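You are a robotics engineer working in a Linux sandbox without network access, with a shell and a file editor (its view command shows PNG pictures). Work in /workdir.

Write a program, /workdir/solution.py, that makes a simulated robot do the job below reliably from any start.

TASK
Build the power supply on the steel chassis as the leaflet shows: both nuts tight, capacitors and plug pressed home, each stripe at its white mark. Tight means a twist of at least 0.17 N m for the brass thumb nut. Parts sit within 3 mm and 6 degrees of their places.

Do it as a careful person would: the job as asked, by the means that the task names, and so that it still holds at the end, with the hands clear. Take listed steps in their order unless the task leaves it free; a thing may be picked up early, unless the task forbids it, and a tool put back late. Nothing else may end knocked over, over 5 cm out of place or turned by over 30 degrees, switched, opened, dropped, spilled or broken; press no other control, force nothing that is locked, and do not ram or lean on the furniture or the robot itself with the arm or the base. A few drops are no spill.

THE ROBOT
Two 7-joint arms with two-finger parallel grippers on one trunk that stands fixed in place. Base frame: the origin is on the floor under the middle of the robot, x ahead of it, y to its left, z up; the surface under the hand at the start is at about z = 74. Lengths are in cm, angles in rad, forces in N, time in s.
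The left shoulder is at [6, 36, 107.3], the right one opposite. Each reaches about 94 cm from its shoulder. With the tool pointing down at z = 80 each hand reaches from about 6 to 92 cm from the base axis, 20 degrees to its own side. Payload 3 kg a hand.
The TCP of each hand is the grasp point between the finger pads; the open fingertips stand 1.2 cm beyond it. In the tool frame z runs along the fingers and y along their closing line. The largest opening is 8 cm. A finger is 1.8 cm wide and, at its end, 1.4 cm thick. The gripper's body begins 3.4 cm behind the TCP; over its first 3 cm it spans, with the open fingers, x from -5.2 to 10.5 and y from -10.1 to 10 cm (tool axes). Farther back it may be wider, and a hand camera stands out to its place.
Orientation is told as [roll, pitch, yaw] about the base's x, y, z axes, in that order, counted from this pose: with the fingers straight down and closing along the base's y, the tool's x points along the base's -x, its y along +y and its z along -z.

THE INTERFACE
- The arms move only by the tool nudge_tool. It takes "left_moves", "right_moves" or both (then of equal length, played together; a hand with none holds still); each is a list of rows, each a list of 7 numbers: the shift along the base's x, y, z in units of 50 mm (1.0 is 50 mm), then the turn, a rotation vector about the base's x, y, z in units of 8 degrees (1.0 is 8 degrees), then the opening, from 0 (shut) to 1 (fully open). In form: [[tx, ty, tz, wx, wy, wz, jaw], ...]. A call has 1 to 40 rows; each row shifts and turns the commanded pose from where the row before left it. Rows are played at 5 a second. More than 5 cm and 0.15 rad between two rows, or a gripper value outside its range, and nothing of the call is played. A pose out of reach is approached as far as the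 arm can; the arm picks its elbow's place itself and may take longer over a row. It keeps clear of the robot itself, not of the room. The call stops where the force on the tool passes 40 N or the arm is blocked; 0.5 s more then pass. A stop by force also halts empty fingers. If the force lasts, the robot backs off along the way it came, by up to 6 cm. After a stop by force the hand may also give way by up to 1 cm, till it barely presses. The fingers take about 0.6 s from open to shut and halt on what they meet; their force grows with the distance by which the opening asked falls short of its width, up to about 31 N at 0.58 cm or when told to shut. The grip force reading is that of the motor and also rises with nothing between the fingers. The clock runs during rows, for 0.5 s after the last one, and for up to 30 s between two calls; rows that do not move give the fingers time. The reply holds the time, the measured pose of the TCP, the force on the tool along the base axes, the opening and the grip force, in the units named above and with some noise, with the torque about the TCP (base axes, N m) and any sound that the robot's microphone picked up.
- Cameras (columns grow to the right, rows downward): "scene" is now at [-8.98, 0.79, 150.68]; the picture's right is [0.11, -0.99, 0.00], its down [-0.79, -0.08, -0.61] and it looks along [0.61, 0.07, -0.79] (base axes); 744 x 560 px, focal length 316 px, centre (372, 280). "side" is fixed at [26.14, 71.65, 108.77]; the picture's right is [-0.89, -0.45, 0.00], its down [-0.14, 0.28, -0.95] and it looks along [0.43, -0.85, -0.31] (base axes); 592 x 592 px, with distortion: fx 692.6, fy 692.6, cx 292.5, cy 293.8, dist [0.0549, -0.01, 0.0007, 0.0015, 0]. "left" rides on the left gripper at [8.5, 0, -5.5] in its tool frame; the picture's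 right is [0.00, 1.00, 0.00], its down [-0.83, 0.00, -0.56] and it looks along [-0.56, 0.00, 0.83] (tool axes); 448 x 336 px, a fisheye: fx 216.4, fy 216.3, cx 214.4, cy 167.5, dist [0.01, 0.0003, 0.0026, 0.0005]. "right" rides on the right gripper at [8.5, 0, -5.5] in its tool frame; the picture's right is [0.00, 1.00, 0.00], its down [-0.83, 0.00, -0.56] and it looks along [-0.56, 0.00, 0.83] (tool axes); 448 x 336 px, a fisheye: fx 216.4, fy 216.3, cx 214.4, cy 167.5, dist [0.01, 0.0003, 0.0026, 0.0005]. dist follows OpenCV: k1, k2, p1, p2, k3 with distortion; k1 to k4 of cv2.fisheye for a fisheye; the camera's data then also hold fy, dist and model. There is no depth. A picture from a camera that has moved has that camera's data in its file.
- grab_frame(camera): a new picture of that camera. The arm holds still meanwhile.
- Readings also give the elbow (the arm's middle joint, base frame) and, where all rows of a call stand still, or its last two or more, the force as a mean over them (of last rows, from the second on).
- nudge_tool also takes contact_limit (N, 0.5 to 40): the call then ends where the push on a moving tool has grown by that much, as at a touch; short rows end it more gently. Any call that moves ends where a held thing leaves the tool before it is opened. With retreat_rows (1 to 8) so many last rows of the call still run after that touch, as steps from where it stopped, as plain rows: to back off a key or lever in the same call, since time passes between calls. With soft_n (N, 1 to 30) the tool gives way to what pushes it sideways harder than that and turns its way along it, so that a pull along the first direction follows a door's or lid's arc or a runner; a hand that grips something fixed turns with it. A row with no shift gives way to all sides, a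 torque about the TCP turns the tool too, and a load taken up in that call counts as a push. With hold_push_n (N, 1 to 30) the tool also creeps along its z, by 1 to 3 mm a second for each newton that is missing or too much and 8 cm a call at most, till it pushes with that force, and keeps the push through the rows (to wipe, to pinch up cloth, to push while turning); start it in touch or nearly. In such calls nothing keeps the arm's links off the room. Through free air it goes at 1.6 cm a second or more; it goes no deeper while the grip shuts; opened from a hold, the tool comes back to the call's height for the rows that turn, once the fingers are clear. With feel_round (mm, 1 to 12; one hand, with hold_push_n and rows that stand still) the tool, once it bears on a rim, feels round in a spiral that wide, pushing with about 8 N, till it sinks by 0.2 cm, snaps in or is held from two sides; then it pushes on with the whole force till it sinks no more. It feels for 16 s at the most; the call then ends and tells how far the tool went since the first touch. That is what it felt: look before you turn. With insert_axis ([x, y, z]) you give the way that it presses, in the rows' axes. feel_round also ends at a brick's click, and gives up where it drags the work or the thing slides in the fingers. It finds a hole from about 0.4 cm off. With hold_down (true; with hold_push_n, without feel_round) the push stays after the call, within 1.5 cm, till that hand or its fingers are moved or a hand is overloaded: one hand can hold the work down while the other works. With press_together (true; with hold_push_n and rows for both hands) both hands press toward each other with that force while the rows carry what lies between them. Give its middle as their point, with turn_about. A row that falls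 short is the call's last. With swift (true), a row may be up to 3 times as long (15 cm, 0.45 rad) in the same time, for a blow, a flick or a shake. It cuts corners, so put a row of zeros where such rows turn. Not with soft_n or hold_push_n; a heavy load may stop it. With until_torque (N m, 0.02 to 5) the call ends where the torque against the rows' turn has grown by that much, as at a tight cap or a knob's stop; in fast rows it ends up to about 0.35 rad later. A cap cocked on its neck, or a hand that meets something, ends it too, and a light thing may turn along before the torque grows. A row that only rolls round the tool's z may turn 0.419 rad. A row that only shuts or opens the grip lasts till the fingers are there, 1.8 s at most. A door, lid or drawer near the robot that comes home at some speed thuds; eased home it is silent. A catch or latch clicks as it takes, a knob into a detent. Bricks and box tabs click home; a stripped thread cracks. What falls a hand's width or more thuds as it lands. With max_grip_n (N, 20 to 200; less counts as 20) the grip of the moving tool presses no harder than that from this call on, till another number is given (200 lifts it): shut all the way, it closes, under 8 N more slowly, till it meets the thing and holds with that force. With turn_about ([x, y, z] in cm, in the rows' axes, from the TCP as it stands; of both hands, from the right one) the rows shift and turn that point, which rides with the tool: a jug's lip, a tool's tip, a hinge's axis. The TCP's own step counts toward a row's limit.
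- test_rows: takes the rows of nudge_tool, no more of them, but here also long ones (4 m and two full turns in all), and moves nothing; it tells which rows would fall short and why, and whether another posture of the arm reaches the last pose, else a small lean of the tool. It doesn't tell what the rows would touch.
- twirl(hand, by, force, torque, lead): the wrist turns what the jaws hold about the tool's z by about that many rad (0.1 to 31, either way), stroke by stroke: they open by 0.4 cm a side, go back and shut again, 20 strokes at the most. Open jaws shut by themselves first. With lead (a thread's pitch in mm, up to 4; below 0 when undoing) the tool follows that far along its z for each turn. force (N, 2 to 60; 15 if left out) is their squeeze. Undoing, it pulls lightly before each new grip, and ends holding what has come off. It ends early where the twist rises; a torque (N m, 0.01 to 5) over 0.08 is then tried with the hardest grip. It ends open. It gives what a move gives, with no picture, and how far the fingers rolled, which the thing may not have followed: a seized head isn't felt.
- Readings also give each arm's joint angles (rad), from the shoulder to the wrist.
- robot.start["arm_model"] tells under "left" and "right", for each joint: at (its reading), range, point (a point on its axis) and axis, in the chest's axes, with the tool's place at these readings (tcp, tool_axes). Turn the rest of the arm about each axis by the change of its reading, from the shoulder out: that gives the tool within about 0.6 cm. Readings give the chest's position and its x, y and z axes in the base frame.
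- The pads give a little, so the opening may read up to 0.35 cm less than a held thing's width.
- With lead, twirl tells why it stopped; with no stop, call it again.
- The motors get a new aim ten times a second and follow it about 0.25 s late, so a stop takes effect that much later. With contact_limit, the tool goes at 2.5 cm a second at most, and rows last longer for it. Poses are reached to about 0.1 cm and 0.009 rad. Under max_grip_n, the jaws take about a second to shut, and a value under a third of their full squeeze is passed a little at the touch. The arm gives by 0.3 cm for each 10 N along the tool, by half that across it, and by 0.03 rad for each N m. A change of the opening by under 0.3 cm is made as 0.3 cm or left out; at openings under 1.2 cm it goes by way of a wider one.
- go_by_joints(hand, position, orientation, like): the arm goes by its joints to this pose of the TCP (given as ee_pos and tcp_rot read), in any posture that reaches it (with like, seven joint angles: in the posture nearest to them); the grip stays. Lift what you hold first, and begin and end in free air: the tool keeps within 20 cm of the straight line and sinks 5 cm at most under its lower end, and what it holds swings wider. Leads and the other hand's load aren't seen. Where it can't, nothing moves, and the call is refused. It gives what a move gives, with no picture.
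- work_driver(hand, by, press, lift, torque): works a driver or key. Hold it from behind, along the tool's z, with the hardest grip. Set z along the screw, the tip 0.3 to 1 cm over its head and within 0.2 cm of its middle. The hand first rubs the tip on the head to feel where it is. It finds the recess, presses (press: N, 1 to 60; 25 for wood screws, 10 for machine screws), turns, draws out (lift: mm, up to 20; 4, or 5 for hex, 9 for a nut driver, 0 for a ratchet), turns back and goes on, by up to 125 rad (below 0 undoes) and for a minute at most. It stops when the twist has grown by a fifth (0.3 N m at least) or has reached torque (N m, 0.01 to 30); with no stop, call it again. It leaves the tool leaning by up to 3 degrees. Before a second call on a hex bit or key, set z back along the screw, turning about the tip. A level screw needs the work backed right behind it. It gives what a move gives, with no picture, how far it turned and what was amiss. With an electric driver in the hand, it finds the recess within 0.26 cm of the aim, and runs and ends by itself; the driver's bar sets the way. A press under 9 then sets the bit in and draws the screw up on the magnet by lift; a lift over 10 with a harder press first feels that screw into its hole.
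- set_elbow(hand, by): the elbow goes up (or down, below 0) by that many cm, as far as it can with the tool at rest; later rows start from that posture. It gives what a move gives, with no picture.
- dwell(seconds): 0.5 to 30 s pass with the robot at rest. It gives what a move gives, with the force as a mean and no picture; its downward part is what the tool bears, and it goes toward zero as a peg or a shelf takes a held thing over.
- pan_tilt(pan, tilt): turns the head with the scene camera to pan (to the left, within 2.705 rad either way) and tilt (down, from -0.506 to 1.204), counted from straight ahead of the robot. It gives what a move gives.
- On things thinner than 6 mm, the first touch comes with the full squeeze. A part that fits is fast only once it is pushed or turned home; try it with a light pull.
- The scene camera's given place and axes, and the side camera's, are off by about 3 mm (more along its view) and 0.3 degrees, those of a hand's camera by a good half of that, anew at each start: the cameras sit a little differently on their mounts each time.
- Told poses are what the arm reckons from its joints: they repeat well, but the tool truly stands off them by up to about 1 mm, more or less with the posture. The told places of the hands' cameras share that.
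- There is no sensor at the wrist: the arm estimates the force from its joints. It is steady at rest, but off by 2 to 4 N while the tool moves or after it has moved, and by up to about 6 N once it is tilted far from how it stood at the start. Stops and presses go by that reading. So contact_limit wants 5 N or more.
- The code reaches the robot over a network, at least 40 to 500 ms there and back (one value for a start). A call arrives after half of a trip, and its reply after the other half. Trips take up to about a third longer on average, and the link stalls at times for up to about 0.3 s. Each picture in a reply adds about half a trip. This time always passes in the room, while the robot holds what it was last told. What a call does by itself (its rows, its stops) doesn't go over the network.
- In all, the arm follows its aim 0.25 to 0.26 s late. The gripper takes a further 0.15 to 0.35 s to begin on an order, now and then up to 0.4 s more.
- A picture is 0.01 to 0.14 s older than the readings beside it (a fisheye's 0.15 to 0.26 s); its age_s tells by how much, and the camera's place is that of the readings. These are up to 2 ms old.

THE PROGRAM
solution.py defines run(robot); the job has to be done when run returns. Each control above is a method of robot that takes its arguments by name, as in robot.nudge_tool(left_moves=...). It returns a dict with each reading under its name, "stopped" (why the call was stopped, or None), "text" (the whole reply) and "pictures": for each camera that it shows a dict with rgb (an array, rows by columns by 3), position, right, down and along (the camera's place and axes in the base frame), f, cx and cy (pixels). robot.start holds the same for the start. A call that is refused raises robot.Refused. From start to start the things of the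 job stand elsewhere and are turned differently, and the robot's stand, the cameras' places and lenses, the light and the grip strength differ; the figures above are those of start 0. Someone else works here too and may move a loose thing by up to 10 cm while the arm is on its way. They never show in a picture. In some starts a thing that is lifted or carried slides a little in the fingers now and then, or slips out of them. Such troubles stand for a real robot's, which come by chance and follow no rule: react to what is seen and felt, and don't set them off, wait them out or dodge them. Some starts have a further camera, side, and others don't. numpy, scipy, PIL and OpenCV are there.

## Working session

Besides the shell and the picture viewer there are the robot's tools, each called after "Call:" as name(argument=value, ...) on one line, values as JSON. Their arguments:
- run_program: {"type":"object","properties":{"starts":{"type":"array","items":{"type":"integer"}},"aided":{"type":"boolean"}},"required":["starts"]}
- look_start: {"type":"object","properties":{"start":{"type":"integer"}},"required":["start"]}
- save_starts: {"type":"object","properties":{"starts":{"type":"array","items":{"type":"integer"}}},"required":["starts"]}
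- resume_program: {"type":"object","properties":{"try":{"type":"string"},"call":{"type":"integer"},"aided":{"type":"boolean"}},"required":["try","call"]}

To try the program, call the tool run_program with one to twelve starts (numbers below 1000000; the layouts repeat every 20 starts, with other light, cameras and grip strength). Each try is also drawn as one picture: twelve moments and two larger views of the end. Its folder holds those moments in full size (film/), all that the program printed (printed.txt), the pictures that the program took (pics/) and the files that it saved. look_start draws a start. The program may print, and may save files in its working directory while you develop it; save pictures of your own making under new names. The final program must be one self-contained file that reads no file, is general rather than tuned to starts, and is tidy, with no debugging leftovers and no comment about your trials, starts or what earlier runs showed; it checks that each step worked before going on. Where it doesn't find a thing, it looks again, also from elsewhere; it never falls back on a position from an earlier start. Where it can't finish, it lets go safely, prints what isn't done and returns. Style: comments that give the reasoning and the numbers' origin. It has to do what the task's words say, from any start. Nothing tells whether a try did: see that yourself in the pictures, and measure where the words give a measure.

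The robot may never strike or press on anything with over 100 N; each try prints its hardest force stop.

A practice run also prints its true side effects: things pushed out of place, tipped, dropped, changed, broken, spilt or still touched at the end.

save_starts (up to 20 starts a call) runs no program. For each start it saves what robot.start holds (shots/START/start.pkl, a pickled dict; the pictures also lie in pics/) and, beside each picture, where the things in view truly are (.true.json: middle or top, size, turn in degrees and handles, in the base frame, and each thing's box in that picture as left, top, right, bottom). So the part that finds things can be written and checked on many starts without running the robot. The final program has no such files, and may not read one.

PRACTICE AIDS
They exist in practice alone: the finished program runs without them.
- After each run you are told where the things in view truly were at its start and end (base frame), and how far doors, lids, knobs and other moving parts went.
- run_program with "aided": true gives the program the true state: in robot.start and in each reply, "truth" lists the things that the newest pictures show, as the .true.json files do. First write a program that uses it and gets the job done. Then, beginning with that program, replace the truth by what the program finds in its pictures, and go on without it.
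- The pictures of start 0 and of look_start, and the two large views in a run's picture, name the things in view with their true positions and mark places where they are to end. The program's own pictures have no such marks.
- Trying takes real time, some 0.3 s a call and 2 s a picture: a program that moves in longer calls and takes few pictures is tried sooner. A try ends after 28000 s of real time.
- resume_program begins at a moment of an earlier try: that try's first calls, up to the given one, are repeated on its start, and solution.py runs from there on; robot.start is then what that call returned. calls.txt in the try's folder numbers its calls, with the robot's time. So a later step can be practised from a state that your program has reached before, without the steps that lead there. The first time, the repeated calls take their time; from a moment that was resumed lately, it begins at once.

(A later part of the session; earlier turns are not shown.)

Call:
run_program(starts=[2010,2011,2012,2013,2014,2015,2016,2017,2018,2019])

```text
start 2010: the program ran to its end; ended at 1674 s after 828 calls; force stops 0; side effects: none; picture: runs/034_start2010/film.png
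truly, at the start (base frame, cm): steel chassis middle [62.1, -2.2, 77.1], turned -94.0 degrees; rubber disc middle [50.6, 21.6, 76.3], turned 89.0 degrees; rubber disc middle [57.6, 21.5, 76.3], turned 89.0 degrees; steel disc middle [64.6, 21.4, 76.3], turned 89.0 degrees; ring transformer middle [44.8, 31.3, 75.5], turned 126.0 degrees; finned heat sink middle [47.4, 0.1, 75.0], turned 165.0 degrees; square rectifier middle [48.8, 12.7, 74.9], turned -31.0 degrees; brass thumb nut middle [38.8, -16.3, 75.2], turned 42.0 degrees; brass thumb nut middle [47.4, -27.5, 75.2], turned 132.0 degrees; blue capacitor middle [63.6, -26.2, 75.5], turned 21.0 degrees; blue capacitor middle [52.1, -19.1, 77.2], turned 89.0 degrees; orange terminal plug middle [57.2, -25.6, 74.7], turned -16.0 degrees; capacitor block middle [52.1, -19.1, 74.7], turned -91.0 degrees; peg board middle [57.6, 21.5, 75.3], turned -91.0 degrees; blue banana plug middle [60.7, -40.6, 74.6], turned 90.0 degrees; brown mailer right inner wall middle [52.5, 42.1, 74.1], turned to 0.0 degrees (shut 90.0, open 0.0)
truly, at the end (base frame, cm): steel chassis middle [61.9, -2.2, 77.1], turned -94.0 degrees; rubber disc middle [62.5, 5.2, 79.0], turned 85.0 degrees; rubber disc middle [62.3, 5.2, 75.7], turned 63.0 degrees; steel disc middle [62.4, 5.2, 79.3], turned 70.0 degrees; ring transformer middle [62.4, 5.2, 77.4], turned 107.0 degrees; finned heat sink middle [61.9, -2.8, 76.6], turned 86.0 degrees; square rectifier middle [61.9, -2.8, 76.8], turned -4.0 degrees; brass thumb nut middle [61.8, -2.8, 77.9], turned 30.0 degrees; brass thumb nut middle [62.4, 5.2, 80.7], turned 124.0 degrees; blue capacitor middle [64.8, -10.4, 78.2], turned 86.0 degrees; blue capacitor middle [60.8, -10.1, 78.2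], turned 86.0 degrees; orange terminal plug middle [57.0, -9.9, 77.0], turned 86.0 degrees; brown mailer front wall middle [43.0, 63.0, 74.1], turned to -0.0 degrees (shut 90.0, open 0.0); brown mailer right front ear middle [43.1, 51.4, 74.1], turned to -0.0 degrees (shut 90.0, open 0.0); red banana lead middle [48.5, -55.2, 74.3]; brown mailer left front ear middle [43.1, 74.7, 74.1], turned to -0.0 degrees (shut 90.0, open 0.0)
truly, parts that move: brown mailer right inner wall turns from 90 (shut) to 0 (open) degrees: 0 at the start, 0 to 0 on the way, 0 at the end; brown mailer front wall turns from 90 (shut) to 0 (open) degrees: -0 at the start, -0 to -0 on the way, -0 at the end; brown mailer right front ear turns from 90 (shut) to 0 (open) degrees: -0 at the start, -0 to -0 on the way, -0 at the end; brown mailer left front ear turns from 90 (shut) to 0 (open) degrees: -0 at the start, -0 to -0 on the way, -0 at the end; brown mailer right wall top turns from 90 (shut) to 0 (open) degrees: 0 at the start, 0 to 0 on the way, 0 at the end; brown mailer right outer wall turns from 90 (shut) to 0 (open) degrees: -0 at the start, -0 to -0 on the way, -0 at the end
The power supply is built.

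start 2011: the program ran to its end; ended at 1642 s after 867 calls; force stops 0; side effects: none; picture: runs/034_start2011/film.png
truly, at the start (base frame, cm): steel chassis middle [57.3, 5.0, 77.1], turned -90.0 degrees; rubber disc middle [44.4, 31.6, 76.3], turned 63.0 degrees; rubber disc middle [50.6, 28.4, 76.3], turned 63.0 degrees; steel disc middle [56.8, 25.3, 76.3], turned 63.0 degrees; ring transformer middle [69.6, 7.3, 75.5], turned -84.0 degrees; finned heat sink middle [44.3, -24.9, 75.0], turned 3.0 degrees; square rectifier middle [41.6, -6.7, 74.9], turned -12.0 degrees; brass thumb nut middle [41.7, 0.8, 75.2], turned -26.0 degrees; brass thumb nut middle [38.1, -14.8, 75.2], turned 97.0 degrees; blue capacitor middle [67.2, -22.9, 75.5], turned 121.0 degrees; blue capacitor middle [60.0, -22.9, 75.5], turned 65.0 degrees; orange terminal plug middle [47.6, -18.8, 74.7], turned -152.0 degrees; peg board middle [50.6, 28.4, 75.3], turned -117.0 degrees; capacitor block middle [59.3, -15.5, 74.7], turned -90.0 degrees; blue banana plug middle [60.7, -35.6, 74.6], turned 90.0 degrees; blue banana plug middle [60.7, -40.8, 74.6], turned 90.0 degrees
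truly, at the end (base frame, cm): steel chassis middle [57.0, 4.9, 77.1], turned -90.0 degrees; rubber disc middle [57.0, 12.3, 79.0], turned 48.0 degrees; rubber disc middle [57.1, 12.4, 75.7], turned 48.0 degrees; steel disc middle [57.0, 12.3, 79.3], turned 48.0 degrees; ring transformer middle [57.0, 12.4, 77.4], turned -114.0 degrees; finned heat sink middle [57.0, 4.3, 76.6], turned 90.0 degrees; square rectifier middle [57.1, 4.4, 76.8], turned 0.0 degrees; brass thumb nut middle [57.0, 4.3, 77.9], turned -75.0 degrees; brass thumb nut middle [57.0, 12.3, 80.7], turned 112.0 degrees; blue capacitor middle [56.6, -3.1, 78.2], turned 90.0 degrees; blue capacitor middle [60.6, -3.1, 78.2], turned 90.0 degrees; orange terminal plug middle [52.7, -3.0, 77.0], turned 90.0 degrees; brown mailer right front ear middle [43.1, 56.4, 74.1], turned to -0.0 degrees (shut 90.0, open 0.0); brown mailer front wall middle [43.0, 68.0, 74.1], turned to -0.0 degrees (shut 90.0, open 0.0); red banana lead middle [48.5, -50.2, 74.3]; brown mailer right outer wall middle [52.5, 55.0, 74.1], turned to -0.0 degrees (shut 90.0, open 0.0)
truly, parts that move: brown mailer right front ear turns from 90 (shut) to 0 (open) degrees: -0 at the start, -0 to -0 on the way, -0 at the end; brown mailer front wall turns from 90 (shut) to 0 (open) degrees: -0 at the start, -0 to -0 on the way, -0 at the end; brown mailer right outer wall turns from 90 (shut) to 0 (open) degrees: -0 at the start, -0 to -0 on the way, -0 at the end; brown mailer right inner wall turns from 90 (shut) to 0 (open) degrees: 0 at the start, 0 to 0 on the way, 0 at the end; brown mailer right wall top turns from 90 (shut) to 0 (open) degrees: 0 at the start, 0 to 0 on the way, 0 at the end
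The power supply is built.

start 2012: the program ran to its end; ended at 1858 s after 842 calls; force stops 0; side effects: none; picture: runs/034_start2012/film.png
truly, at the start (base frame, cm): steel chassis middle [55.7, 3.8, 77.1], turned 21.0 degrees; rubber disc middle [48.2, 30.2, 76.3], turned 73.0 degrees; rubber disc middle [54.9, 28.2, 76.3], turned 73.0 degrees; steel disc middle [61.6, 26.1, 76.3], turned 73.0 degrees; ring transformer middle [36.0, 21.9, 75.5], turned -80.0 degrees; finned heat sink middle [36.2, 7.4, 75.0], turned 50.0 degrees; square rectifier middle [37.8, -26.0, 74.9], turned 1.0 degrees; brass thumb nut middle [38.7, -4.5, 75.2], turned -178.0 degrees; brass thumb nut middle [39.0, -15.0, 75.2], turned -6.0 degrees; blue capacitor middle [53.9, -22.7, 75.5], turned -155.0 degrees; blue capacitor middle [52.9, -14.6, 77.2], turned 86.0 degrees; orange terminal plug middle [43.3, -23.7, 74.7], turned 5.0 degrees; peg board middle [54.9, 28.2, 75.3], turned -107.0 degrees; leaflet middle [80.0, 5.0, 87.3], turned -90.0 degrees; capacitor block middle [52.9, -14.6, 74.7], turned -94.0 degrees; blue banana plug middle [55.7, -35.6, 74.6], turned 90.0 degrees
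truly, at the end (base frame, cm): steel chassis middle [55.4, 3.9, 77.1], turned 22.0 degrees; rubber disc middle [48.6, 1.1, 79.0], turned 34.0 degrees; rubber disc middle [48.5, 1.1, 75.7], turned 50.0 degrees; steel disc middle [48.5, 1.1, 79.3], turned 49.0 degrees; ring transformer middle [48.6, 1.1, 77.4], turned -89.0 degrees; finned heat sink middle [56.0, 4.1, 76.6], turned 21.0 degrees; square rectifier middle [55.9, 4.1, 76.8], turned -68.0 degrees; brass thumb nut middle [55.9, 4.1, 77.9], turned -180.0 degrees; brass thumb nut middle [48.5, 1.1, 80.7], turned -24.0 degrees; blue capacitor middle [61.5, 10.1, 78.2], turned -158.0 degrees; blue capacitor middle [63.0, 6.3, 78.2], turned -158.0 degrees; orange terminal plug middle [64.4, 2.8, 77.0], turned -158.0 degrees; brown mailer right front ear middle [38.1, 56.4, 74.1], turned to -0.0 degrees (shut 90.0, open 0.0); brown mailer front wall middle [38.0, 68.0, 74.1], turned to -0.0 degrees (shut 90.0, open 0.0); red banana lead middle [43.5, -50.2, 74.3]; brown mailer right outer wall middle [47.5, 55.0, 74.1], turned to -0.0 degrees (shut 90.0, open 0.0)
truly, parts that move: brown mailer right front ear turns from 90 (shut) to 0 (open) degrees: -0 at the start, -0 to -0 on the way, -0 at the end; brown mailer front wall turns from 90 (shut) to 0 (open) degrees: -0 at the start, -0 to -0 on the way, -0 at the end; brown mailer right outer wall turns from 90 (shut) to 0 (open) degrees: -0 at the start, -0 to -0 on the way, -0 at the end; brown mailer right inner wall turns from 90 (shut) to 0 (open) degrees: 0 at the start, 0 to 0 on the way, 0 at the end; brown mailer right wall top turns from 90 (shut) to 0 (open) degrees: 0 at the start, 0 to 0 on the way, 0 at the end
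Setback: the thumb nut slipped out.
The power supply is built.

start 2013: the program ran to its end; ended at 1549 s after 796 calls; force stops 0; side effects: none; picture: runs/034_start2013/film.png
truly, at the start (base frame, cm): steel chassis middle [56.4, -2.2, 77.1], turned -172.0 degrees; rubber disc middle [37.1, 26.3, 76.3], turned 77.0 degrees; rubber disc middle [43.9, 24.7, 76.3], turned 77.0 degrees; steel disc middle [50.7, 23.1, 76.3], turned 77.0 degrees; ring transformer middle [45.4, 11.0, 75.5], turned -167.0 degrees; finned heat sink middle [37.1, -0.6, 75.0], turned -101.0 degrees; square rectifier middle [37.4, -9.4, 74.9], turned -119.0 degrees; brass thumb nut middle [44.2, -15.2, 75.2], turned -149.0 degrees; brass thumb nut middle [38.5, -18.1, 75.2], turned -112.0 degrees; blue capacitor middle [62.9, -16.1, 77.2], turned 97.0 degrees; blue capacitor middle [61.2, -27.9, 75.5], turned 171.0 degrees; orange terminal plug middle [48.2, -28.3, 74.7], turned -68.0 degrees; capacitor block middle [56.9, -16.8, 74.7], turned -83.0 degrees; peg board middle [43.9, 24.7, 75.3], turned -103.0 degrees; leaflet middle [80.0, 0.0, 87.3], turned -90.0 degrees; blue banana plug middle [55.7, -40.6, 74.6], turned 90.0 degrees
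truly, at the end (base frame, cm): steel chassis middle [56.2, -2.2, 77.1], turned -172.0 degrees; rubber disc middle [63.6, -1.1, 79.0], turned 39.0 degrees; rubber disc middle [63.5, -1.1, 75.7], turned 69.0 degrees; steel disc middle [63.5, -1.2, 79.3], turned 69.0 degrees; ring transformer middle [63.6, -1.1, 77.4], turned -158.0 degrees; finned heat sink middle [55.6, -2.2, 76.6], turned -172.0 degrees; square rectifier middle [55.7, -2.2, 76.8], turned -172.0 degrees; brass thumb nut middle [55.6, -2.2, 77.9], turned -172.0 degrees; brass thumb nut middle [63.6, -1.2, 80.7], turned -111.0 degrees; blue capacitor middle [48.2, -2.7, 78.2], turned 8.0 degrees; blue capacitor middle [48.8, -6.7, 78.2], turned 8.0 degrees; orange terminal plug middle [47.7, 1.0, 77.0], turned 8.0 degrees; brown mailer front wall middle [38.0, 63.0, 74.1], turned to -0.0 degrees (shut 90.0, open 0.0); brown mailer right front ear middle [38.1, 51.4, 74.1], turned to -0.0 degrees (shut 90.0, open 0.0); red banana lead middle [43.5, -55.2, 74.3]; brown mailer left front ear middle [38.1, 74.7, 74.1], turned to -0.0 degrees (shut 90.0, open 0.0)
truly, parts that move: brown mailer front wall turns from 90 (shut) to 0 (open) degrees: -0 at the start, -0 to -0 on the way, -0 at the end; brown mailer right front ear turns from 90 (shut) to 0 (open) degrees: -0 at the start, -0 to -0 on the way, -0 at the end; brown mailer left front ear turns from 90 (shut) to 0 (open) degrees: -0 at the start, -0 to -0 on the way, -0 at the end; brown mailer right inner wall turns from 90 (shut) to 0 (open) degrees: 0 at the start, 0 to 0 on the way, 0 at the end; brown mailer right wall top turns from 90 (shut) to 0 (open) degrees: 0 at the start, 0 to 0 on the way, 0 at the end; brown mailer right back ear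 turns from 90 (shut) to 0 (open) degrees: 0 at the start, 0 to 0 on the way, 0 at the end; brown mailer right outer wall turns from 90 (shut) to 0 (open) degrees: -0 at the start, -0 to -0 on the way, -0 at the end
The power supply is built.

start 2014: the program ran to its end; ended at 1990 s after 837 calls; force stops 0; side effects: none; picture: runs/034_start2014/film.png
truly, at the start (base frame, cm): steel chassis middle [59.3, -7.3, 77.1], turned -1.0 degrees; rubber disc middle [59.6, 19.7, 76.3], turned 115.0 degrees; rubber disc middle [65.9, 22.6, 76.3], turned 115.0 degrees; steel disc middle [72.3, 25.5, 76.3], turned 115.0 degrees; ring transformer middle [48.2, 7.3, 75.5], turned 115.0 degrees; finned heat sink middle [42.0, -28.5, 75.0], turned -109.0 degrees; square rectifier middle [42.9, -2.8, 74.9], turned -115.0 degrees; brass thumb nut middle [41.8, -18.6, 75.2], turned 40.0 degrees; brass thumb nut middle [48.1, -22.0, 75.2], turned -167.0 degrees; blue capacitor middle [65.8, -29.6, 75.5], turned -92.0 degrees; blue capacitor middle [49.4, -30.9, 75.5], turned 115.0 degrees; orange terminal plug middle [54.8, -20.6, 75.9], turned 100.0 degrees; peg board middle [65.9, 22.6, 75.3], turned -65.0 degrees; blue banana plug middle [60.7, -40.6, 74.6], turned 90.0 degrees; blue banana plug middle [60.7, -45.8, 74.6], turned 90.0 degrees; capacitor block middle [60.5, -19.7, 74.7], turned -80.0 degrees
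truly, at the end (base frame, cm): steel chassis middle [59.2, -7.3, 77.1], turned -1.0 degrees; rubber disc middle [51.8, -7.2, 75.7], turned 129.0 degrees; rubber disc middle [51.8, -7.1, 79.0], turned 51.0 degrees; steel disc middle [51.7, -7.2, 79.3], turned 82.0 degrees; ring transformer middle [51.8, -7.2, 77.4], turned 113.0 degrees; finned heat sink middle [59.8, -7.3, 76.6], turned 179.0 degrees; square rectifier middle [59.8, -7.3, 76.8], turned -91.0 degrees; brass thumb nut middle [51.8, -7.2, 80.7], turned 23.0 degrees; brass thumb nut middle [59.8, -7.3, 77.9], turned -174.0 degrees; blue capacitor middle [67.2, -3.9, 78.2], turned 179.0 degrees; blue capacitor middle [67.2, -7.9, 78.2], turned 179.0 degrees; orange terminal plug middle [67.1, -11.7, 77.0], turned 179.0 degrees; brown mailer front wall middle [43.0, 63.0, 74.1], turned to -0.0 degrees (shut 90.0, open 0.0); brown mailer right front ear middle [43.1, 51.4, 74.1], turned to -0.0 degrees (shut 90.0, open 0.0); red banana lead middle [48.5, -55.2, 74.3]; brown mailer left front ear middle [43.1, 74.7, 74.1], turned to -0.0 degrees (shut 90.0, open 0.0)
truly, parts that move: brown mailer front wall turns from 90 (shut) to 0 (open) degrees: -0 at the start, -0 to -0 on the way, -0 at the end; brown mailer right front ear turns from 90 (shut) to 0 (open) degrees: -0 at the start, -0 to -0 on the way, -0 at the end; brown mailer left front ear turns from 90 (shut) to 0 (open) degrees: -0 at the start, -0 to -0 on the way, -0 at the end; brown mailer right inner wall turns from 90 (shut) to 0 (open) degrees: 0 at the start, 0 to 0 on the way, 0 at the end; brown mailer right wall top turns from 90 (shut) to 0 (open) degrees: 0 at the start, 0 to 0 on the way, 0 at the end; brown mailer right outer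 wall turns from 90 (shut) to 0 (open) degrees: -0 at the start, -0 to -0 on the way, -0 at the end; brown mailer right back ear turns from 90 (shut) to 0 (open) degrees: 0 at the start, 0 to 0 on the way, 0 at the end; brown mailer right lid wing turns from 90 (shut) to 0 (open) degrees: 0 at the start, 0 to 0 on the way, 0 at the end
The power supply is built.

start 2015: the program ran to its end; ended at 1631 s after 825 calls; force stops 1, the hardest at 40 N; side effects: none; picture: runs/034_start2015/film.png
truly, at the start (base frame, cm): steel chassis middle [54.9, 11.9, 77.1], turned 63.0 degrees; rubber disc middle [43.5, 30.4, 76.3], turned 90.0 degrees; rubber disc middle [50.5, 30.4, 76.3], turned 90.0 degrees; steel disc middle [57.5, 30.5, 76.3], turned 90.0 degrees; ring transformer middle [38.1, 20.4, 75.5], turned 53.0 degrees; finned heat sink middle [37.8, 41.5, 75.0], turned 37.0 degrees; square rectifier middle [34.6, 9.4, 74.9], turned -43.0 degrees; brass thumb nut middle [40.2, 3.4, 75.2], turned -126.0 degrees; brass thumb nut middle [39.8, -7.6, 75.2], turned 122.0 degrees; blue capacitor middle [61.8, -19.5, 75.5], turned -141.0 degrees; blue capacitor middle [51.0, -21.6, 75.5], turned -68.0 degrees; orange terminal plug middle [36.4, -18.0, 74.7], turned -179.0 degrees; peg board middle [50.5, 30.4, 75.3], turned -90.0 degrees; brown mailer right inner wall middle [47.6, 52.1, 74.1], turned to 0.0 degrees (shut 90.0, open 0.0); brown mailer right wall top middle [47.6, 56.0, 74.1], turned to 0.0 degrees (shut 90.0, open 0.0); brown mailer right outer wall middle [47.6, 60.0, 74.1], turned to -0.0 degrees (shut 90.0, open 0.0)
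truly, at the end (base frame, cm): steel chassis middle [54.4, 12.1, 77.1], turned 63.0 degrees; rubber disc middle [51.0, 5.5, 79.0], turned 63.0 degrees; rubber disc middle [51.0, 5.5, 75.7], turned 63.0 degrees; steel disc middle [51.0, 5.5, 79.3], turned 63.0 degrees; ring transformer middle [51.1, 5.5, 77.4], turned 42.0 degrees; finned heat sink middle [54.6, 12.6, 76.6], turned -117.0 degrees; square rectifier middle [54.6, 12.6, 76.8], turned -27.0 degrees; brass thumb nut middle [54.7, 12.6, 77.9], turned -124.0 degrees; brass thumb nut middle [51.0, 5.5, 80.7], turned 106.0 degrees; blue capacitor middle [58.5, 19.0, 78.2], turned -117.0 degrees; blue capacitor middle [54.9, 20.8, 78.2], turned -117.0 degrees; orange terminal plug middle [61.8, 17.3, 77.0], turned -117.0 degrees; brown mailer right front ear middle [38.1, 61.4, 74.1], turned to -0.0 degrees (shut 90.0, open 0.0); brown mailer front wall middle [38.0, 73.0, 74.1], turned to -0.0 degrees (shut 90.0, open 0.0); brown mailer right outer wall middle [47.6, 60.0, 74.1], turned to -0.0 degrees (shut 90.0, open 0.0); brown mailer right wall top middle [47.6, 56.0, 74.1], turned to 0.0 degrees (shut 90.0, open 0.0)
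truly, parts that move: brown mailer right inner wall turns from 90 (shut) to 0 (open) degrees: 0 at the start, 0 to 0 on the way, 0 at the end; brown mailer right wall top turns from 90 (shut) to 0 (open) degrees: 0 at the start, 0 to 0 on the way, 0 at the end; brown mailer right outer wall turns from 90 (shut) to 0 (open) degrees: -0 at the start, -0 to -0 on the way, -0 at the end; brown mailer right front ear turns from 90 (shut) to 0 (open) degrees: -0 at the start, -0 to -0 on the way, -0 at the end; brown mailer front wall turns from 90 (shut) to 0 (open) degrees: -0 at the start, -0 to -0 on the way, -0 at the end
The power supply is built.

start 2016: the program ran to its end; ended at 1659 s after 722 calls; force stops 0; side effects: none; picture: runs/034_start2016/film.png
truly, at the start (base frame, cm): steel chassis middle [59.8, 3.6, 77.1], turned 108.0 degrees; rubber disc middle [52.5, 23.2, 76.3], turned 107.0 degrees; rubber disc middle [59.2, 25.2, 76.3], turned 107.0 degrees; steel disc middle [65.9, 27.3, 76.3], turned 107.0 degrees; ring transformer middle [40.8, 24.3, 75.5], turned 18.0 degrees; finned heat sink middle [45.7, 3.3, 75.0], turned -10.0 degrees; square rectifier middle [51.0, -32.1, 74.9], turned -60.0 degrees; brass thumb nut middle [44.4, -4.3, 75.2], turned -124.0 degrees; brass thumb nut middle [45.4, -28.3, 75.2], turned 81.0 degrees; blue capacitor middle [66.5, -18.4, 77.2], turned 101.0 degrees; blue capacitor middle [60.6, -19.6, 77.2], turned 101.0 degrees; orange terminal plug middle [41.9, -19.5, 74.7], turned -124.0 degrees; capacitor block middle [60.6, -19.6, 74.7], turned -79.0 degrees; peg board middle [59.2, 25.2, 75.3], turned -73.0 degrees; blue banana plug middle [60.7, -40.6, 74.6], turned 90.0 degrees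; blue banana plug middle [60.7, -45.8, 74.6], turned 90.0 degrees
truly, at the end (base frame, cm): steel chassis middle [59.7, 3.5, 77.1], turned 108.0 degrees; rubber disc middle [62.0, -3.6, 75.7], turned 65.0 degrees; rubber disc middle [62.1, -3.5, 79.0], turned 65.0 degrees; steel disc middle [62.0, -3.5, 79.3], turned 81.0 degrees; ring transformer middle [62.0, -3.6, 77.4], turned 6.0 degrees; finned heat sink middle [59.6, 4.0, 76.6], turned -72.0 degrees; square rectifier middle [59.5, 4.1, 76.8], turned 18.0 degrees; brass thumb nut middle [59.5, 4.1, 77.9], turned -149.0 degrees; brass thumb nut middle [62.0, -3.5, 80.7], turned 66.0 degrees; blue capacitor middle [57.7, 11.3, 78.2], turned -72.0 degrees; blue capacitor middle [53.9, 10.0, 78.2], turned -72.0 degrees; orange terminal plug middle [61.3, 12.4, 77.0], turned -72.0 degrees; brown mailer front wall middle [43.0, 63.0, 74.1], turned to -0.0 degrees (shut 90.0, open 0.0); brown mailer right front ear middle [43.1, 51.4, 74.1], turned to -0.0 degrees (shut 90.0, open 0.0); red banana lead middle [48.5, -55.2, 74.3]; brown mailer left front ear middle [43.1, 74.7, 74.1], turned to -0.0 degrees (shut 90.0, open 0.0)
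truly, parts that move: brown mailer front wall turns from 90 (shut) to 0 (open) degrees: -0 at the start, -0 to -0 on the way, -0 at the end; brown mailer right front ear turns from 90 (shut) to 0 (open) degrees: -0 at the start, -0 to -0 on the way, -0 at the end; brown mailer left front ear turns from 90 (shut) to 0 (open) degrees: -0 at the start, -0 to -0 on the way, -0 at the end; brown mailer right inner wall turns from 90 (shut) to 0 (open) degrees: 0 at the start, 0 to 0 on the way, 0 at the end; brown mailer right wall top turns from 90 (shut) to 0 (open) degrees: 0 at the start, 0 to 0 on the way, 0 at the end; brown mailer right outer wall turns from 90 (shut) to 0 (open) degrees: -0 at the start, -0 to -0 on the way, -0 at the end; brown mailer right back ear turns from 90 (shut) to 0 (open) degrees: 0 at the start, 0 to 0 on the way, 0 at the end
The power supply is built.

start 2017: the program ran to its end; ended at 1764 s after 920 calls; force stops 1, the hardest at 40 N; side effects: none; picture: runs/034_start2017/film.png
truly, at the start (base frame, cm): steel chassis middle [47.3, -5.0, 77.1], turned -90.0 degrees; rubber disc middle [40.1, 22.5, 76.3], turned 75.0 degrees; rubber disc middle [46.8, 20.7, 76.3], turned 75.0 degrees; steel disc middle [53.6, 18.9, 76.3], turned 75.0 degrees; ring transformer middle [35.4, -2.4, 75.5], turned -104.0 degrees; finned heat sink middle [35.8, -12.3, 75.0], turned 72.0 degrees; square rectifier middle [29.3, 17.9, 74.9], turned 69.0 degrees; brass thumb nut middle [32.2, -19.1, 75.2], turned -14.0 degrees; brass thumb nut middle [37.9, -19.0, 75.2], turned -89.0 degrees; blue capacitor middle [53.8, -34.7, 75.5], turned -109.0 degrees; blue capacitor middle [46.2, -36.2, 75.5], turned -50.0 degrees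; orange terminal plug middle [40.6, -33.7, 74.7], turned -125.0 degrees; capacitor block middle [49.3, -25.5, 74.7], turned -90.0 degrees; peg board middle [46.8, 20.7, 75.3], turned -105.0 degrees; leaflet middle [71.9, 4.3, 87.3], turned -87.0 degrees; brown mailer right inner wall middle [42.6, 37.1, 74.1], turned to 0.0 degrees (shut 90.0, open 0.0)
truly, at the end (base frame, cm): steel chassis middle [46.9, -4.8, 77.1], turned -90.0 degrees; rubber disc middle [46.9, 2.6, 79.0], turned 60.0 degrees; rubber disc middle [46.8, 2.6, 75.7], turned 60.0 degrees; steel disc middle [46.8, 2.5, 79.3], turned -95.0 degrees; ring transformer middle [46.8, 2.6, 77.4], turned -90.0 degrees; finned heat sink middle [47.0, -5.4, 76.6], turned 91.0 degrees; square rectifier middle [46.9, -5.4, 76.8], turned 0.0 degrees; brass thumb nut middle [46.8, 2.6, 80.7], turned -15.0 degrees; brass thumb nut middle [46.9, -5.4, 77.9], turned -105.0 degrees; blue capacitor middle [46.5, -12.8, 78.2], turned 90.0 degrees; blue capacitor middle [50.5, -12.8, 78.2], turned 90.0 degrees; orange terminal plug middle [42.7, -12.8, 77.0], turned 90.0 degrees; brown mailer front wall middle [33.0, 58.0, 74.1], turned to -0.0 degrees (shut 90.0, open 0.0); red banana lead middle [38.5, -60.2, 74.3]; brown mailer left front ear middle [33.1, 69.6, 74.1], turned to -0.0 degrees (shut 90.0, open 0.0); brown mailer middle [42.6, 58.0, 74.1], turned -90.0 degrees
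truly, parts that move: brown mailer right inner wall turns from 90 (shut) to 0 (open) degrees: 0 at the start, 0 to 0 on the way, 0 at the end; brown mailer front wall turns from 90 (shut) to 0 (open) degrees: -0 at the start, -0 to -0 on the way, -0 at the end; brown mailer left front ear turns from 90 (shut) to 0 (open) degrees: -0 at the start, -0 to -0 on the way, -0 at the end; brown mailer right front ear turns from 90 (shut) to 0 (open) degrees: -0 at the start, -0 to -0 on the way, -0 at the end; brown mailer right wall top turns from 90 (shut) to 0 (open) degrees: 0 at the start, 0 to 0 on the way, 0 at the end; brown mailer right outer wall turns from 90 (shut) to 0 (open) degrees: -0 at the start, -0 to -0 on the way, -0 at the end; brown mailer right back ear turns from 90 (shut) to 0 (open) degrees: 0 at the start, 0 to 0 on the way, 0 at the end
Setback: the steel disc slipped out.
Setback: the capacitor slipped out.
The power supply is built.

start 2018: the program ran to its end; ended at 1767 s after 813 calls; force stops 0; side effects: none; picture: runs/034_start2018/film.png
truly, at the start (base frame, cm): steel chassis middle [47.3, 5.0, 77.1], turned -90.0 degrees; rubber disc middle [39.1, 24.5, 76.3], turned 95.0 degrees; rubber disc middle [46.0, 25.1, 76.3], turned 95.0 degrees; steel disc middle [53.0, 25.7, 76.3], turned 95.0 degrees; ring transformer middle [35.7, 35.8, 75.5], turned -168.0 degrees; finned heat sink middle [34.5, -1.2, 75.0], turned 113.0 degrees; square rectifier middle [62.1, -22.3, 74.9], turned -62.0 degrees; brass thumb nut middle [36.6, -9.0, 75.2], turned -18.0 degrees; brass thumb nut middle [40.6, -26.0, 75.2], turned -6.0 degrees; blue capacitor middle [70.2, -20.8, 75.5], turned -134.0 degrees; blue capacitor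 middle [53.6, -26.2, 75.5], turned -83.0 degrees; orange terminal plug middle [41.3, -17.5, 75.9], turned 90.0 degrees; blue banana plug middle [50.7, -35.6, 74.6], turned 90.0 degrees; capacitor block middle [47.1, -17.5, 74.7], turned -90.0 degrees; blue banana plug middle [50.7, -40.8, 74.6], turned 90.0 degrees; peg board middle [46.0, 25.1, 75.3], turned -85.0 degrees
truly, at the end (base frame, cm): steel chassis middle [46.9, 4.9, 77.1], turned -90.0 degrees; rubber disc middle [46.9, 12.3, 79.0], turned 79.0 degrees; rubber disc middle [46.9, 12.3, 75.7], turned 64.0 degrees; steel disc middle [46.9, 12.3, 79.3], turned 79.0 degrees; ring transformer middle [47.0, 12.3, 77.4], turned 176.0 degrees; finned heat sink middle [46.9, 4.4, 76.6], turned 89.0 degrees; square rectifier middle [46.9, 4.4, 76.8], turned -1.0 degrees; brass thumb nut middle [46.9, 4.3, 77.9], turned -33.0 degrees; brass thumb nut middle [46.9, 12.3, 80.7], turned 11.0 degrees; blue capacitor middle [50.3, -3.1, 78.2], turned 90.0 degrees; blue capacitor middle [46.3, -3.1, 78.2], turned 90.0 degrees; orange terminal plug middle [42.5, -3.0, 77.0], turned 90.0 degrees; brown mailer right front ear middle [33.1, 56.4, 74.1], turned to -0.0 degrees (shut 90.0, open 0.0); brown mailer front wall middle [33.0, 68.0, 74.1], turned to -0.0 degrees (shut 90.0, open 0.0); red banana lead middle [38.5, -50.2, 74.3]; brown mailer right outer wall middle [42.5, 55.0, 74.1], turned to -0.0 degrees (shut 90.0, open 0.0)
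truly, parts that move: brown mailer right front ear turns from 90 (shut) to 0 (open) degrees: -0 at the start, -0 to -0 on the way, -0 at the end; brown mailer front wall turns from 90 (shut) to 0 (open) degrees: -0 at the start, -0 to -0 on the way, -0 at the end; brown mailer right outer wall turns from 90 (shut) to 0 (open) degrees: -0 at the start, -0 to -0 on the way, -0 at the end; brown mailer right inner wall turns from 90 (shut) to 0 (open) degrees: 0 at the start, 0 to 0 on the way, 0 at the end; brown mailer right wall top turns from 90 (shut) to 0 (open) degrees: 0 at the start, 0 to 0 on the way, 0 at the end
The power supply is built.

start 2019: the program ran to its end; ended at 1757 s after 890 calls; force stops 0; side effects: none; picture: runs/034_start2019/film.png
truly, at the start (base frame, cm): steel chassis middle [51.9, 7.7, 77.1], turned 104.0 degrees; rubber disc middle [37.8, 26.0, 76.3], turned 92.0 degrees; rubber disc middle [44.8, 26.3, 76.3], turned 92.0 degrees; steel disc middle [51.8, 26.6, 76.3], turned 92.0 degrees; ring transformer middle [38.7, 36.0, 75.5], turned -125.0 degrees; finned heat sink middle [32.6, 13.9, 75.0], turned -54.0 degrees; square rectifier middle [34.8, -15.8, 74.9], turned 3.0 degrees; brass thumb nut middle [37.9, -6.5, 75.2], turned 104.0 degrees; brass thumb nut middle [31.7, -6.0, 75.2], turned -90.0 degrees; blue capacitor middle [65.6, -24.4, 75.5], turned 57.0 degrees; blue capacitor middle [57.8, -25.2, 75.5], turned 29.0 degrees; orange terminal plug middle [40.1, 2.1, 74.7], turned -13.0 degrees; leaflet middle [72.8, 5.8, 87.3], turned -92.0 degrees; peg board middle [44.8, 26.3, 75.3], turned -88.0 degrees; blue banana plug middle [50.7, -35.6, 74.6], turned 90.0 degrees; blue banana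 plug middle [50.7, -40.8, 74.6], turned 90.0 degrees
truly, at the end (base frame, cm): steel chassis middle [51.2, 7.9, 77.1], turned 106.0 degrees; rubber disc middle [53.3, 0.7, 79.0], turned 78.0 degrees; rubber disc middle [53.2, 0.7, 75.7], turned 63.0 degrees; steel disc middle [53.3, 0.7, 79.3], turned 56.0 degrees; ring transformer middle [53.2, 0.7, 77.4], turned -170.0 degrees; finned heat sink middle [51.1, 8.5, 76.6], turned -74.0 degrees; square rectifier middle [51.1, 8.4, 76.8], turned 16.0 degrees; brass thumb nut middle [51.1, 8.4, 77.9], turned 81.0 degrees; brass thumb nut middle [53.2, 0.7, 80.7], turned -100.0 degrees; blue capacitor middle [49.6, 15.7, 78.2], turned -74.0 degrees; blue capacitor middle [45.7, 14.6, 78.2], turned -74.0 degrees; orange terminal plug middle [53.2, 16.7, 77.0], turned -74.0 degrees; brown mailer right front ear middle [33.1, 56.4, 74.1], turned to -0.0 degrees (shut 90.0, open 0.0); brown mailer front wall middle [33.0, 68.0, 74.1], turned to -0.0 degrees (shut 90.0, open 0.0); red banana lead middle [38.5, -50.2, 74.3]; brown mailer right outer wall middle [42.5, 55.0, 74.1], turned to -0.0 degrees (shut 90.0, open 0.0)
truly, parts that move: brown mailer right front ear turns from 90 (shut) to 0 (open) degrees: -0 at the start, -0 to -0 on the way, -0 at the end; brown mailer front wall turns from 90 (shut) to 0 (open) degrees: -0 at the start, -0 to -0 on the way, -0 at the end; brown mailer right outer wall turns from 90 (shut) to 0 (open) degrees: -0 at the start, -0 to -0 on the way, -0 at the end; brown mailer right inner wall turns from 90 (shut) to 0 (open) degrees: 0 at the start, 0 to 0 on the way, 0 at the end; brown mailer right wall top turns from 90 (shut) to 0 (open) degrees: 0 at the start, 0 to 0 on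 the way, 0 at the end
Setback: the steel disc slipped out.
Setback: the capacitor slipped out.
The power supply is built.
```

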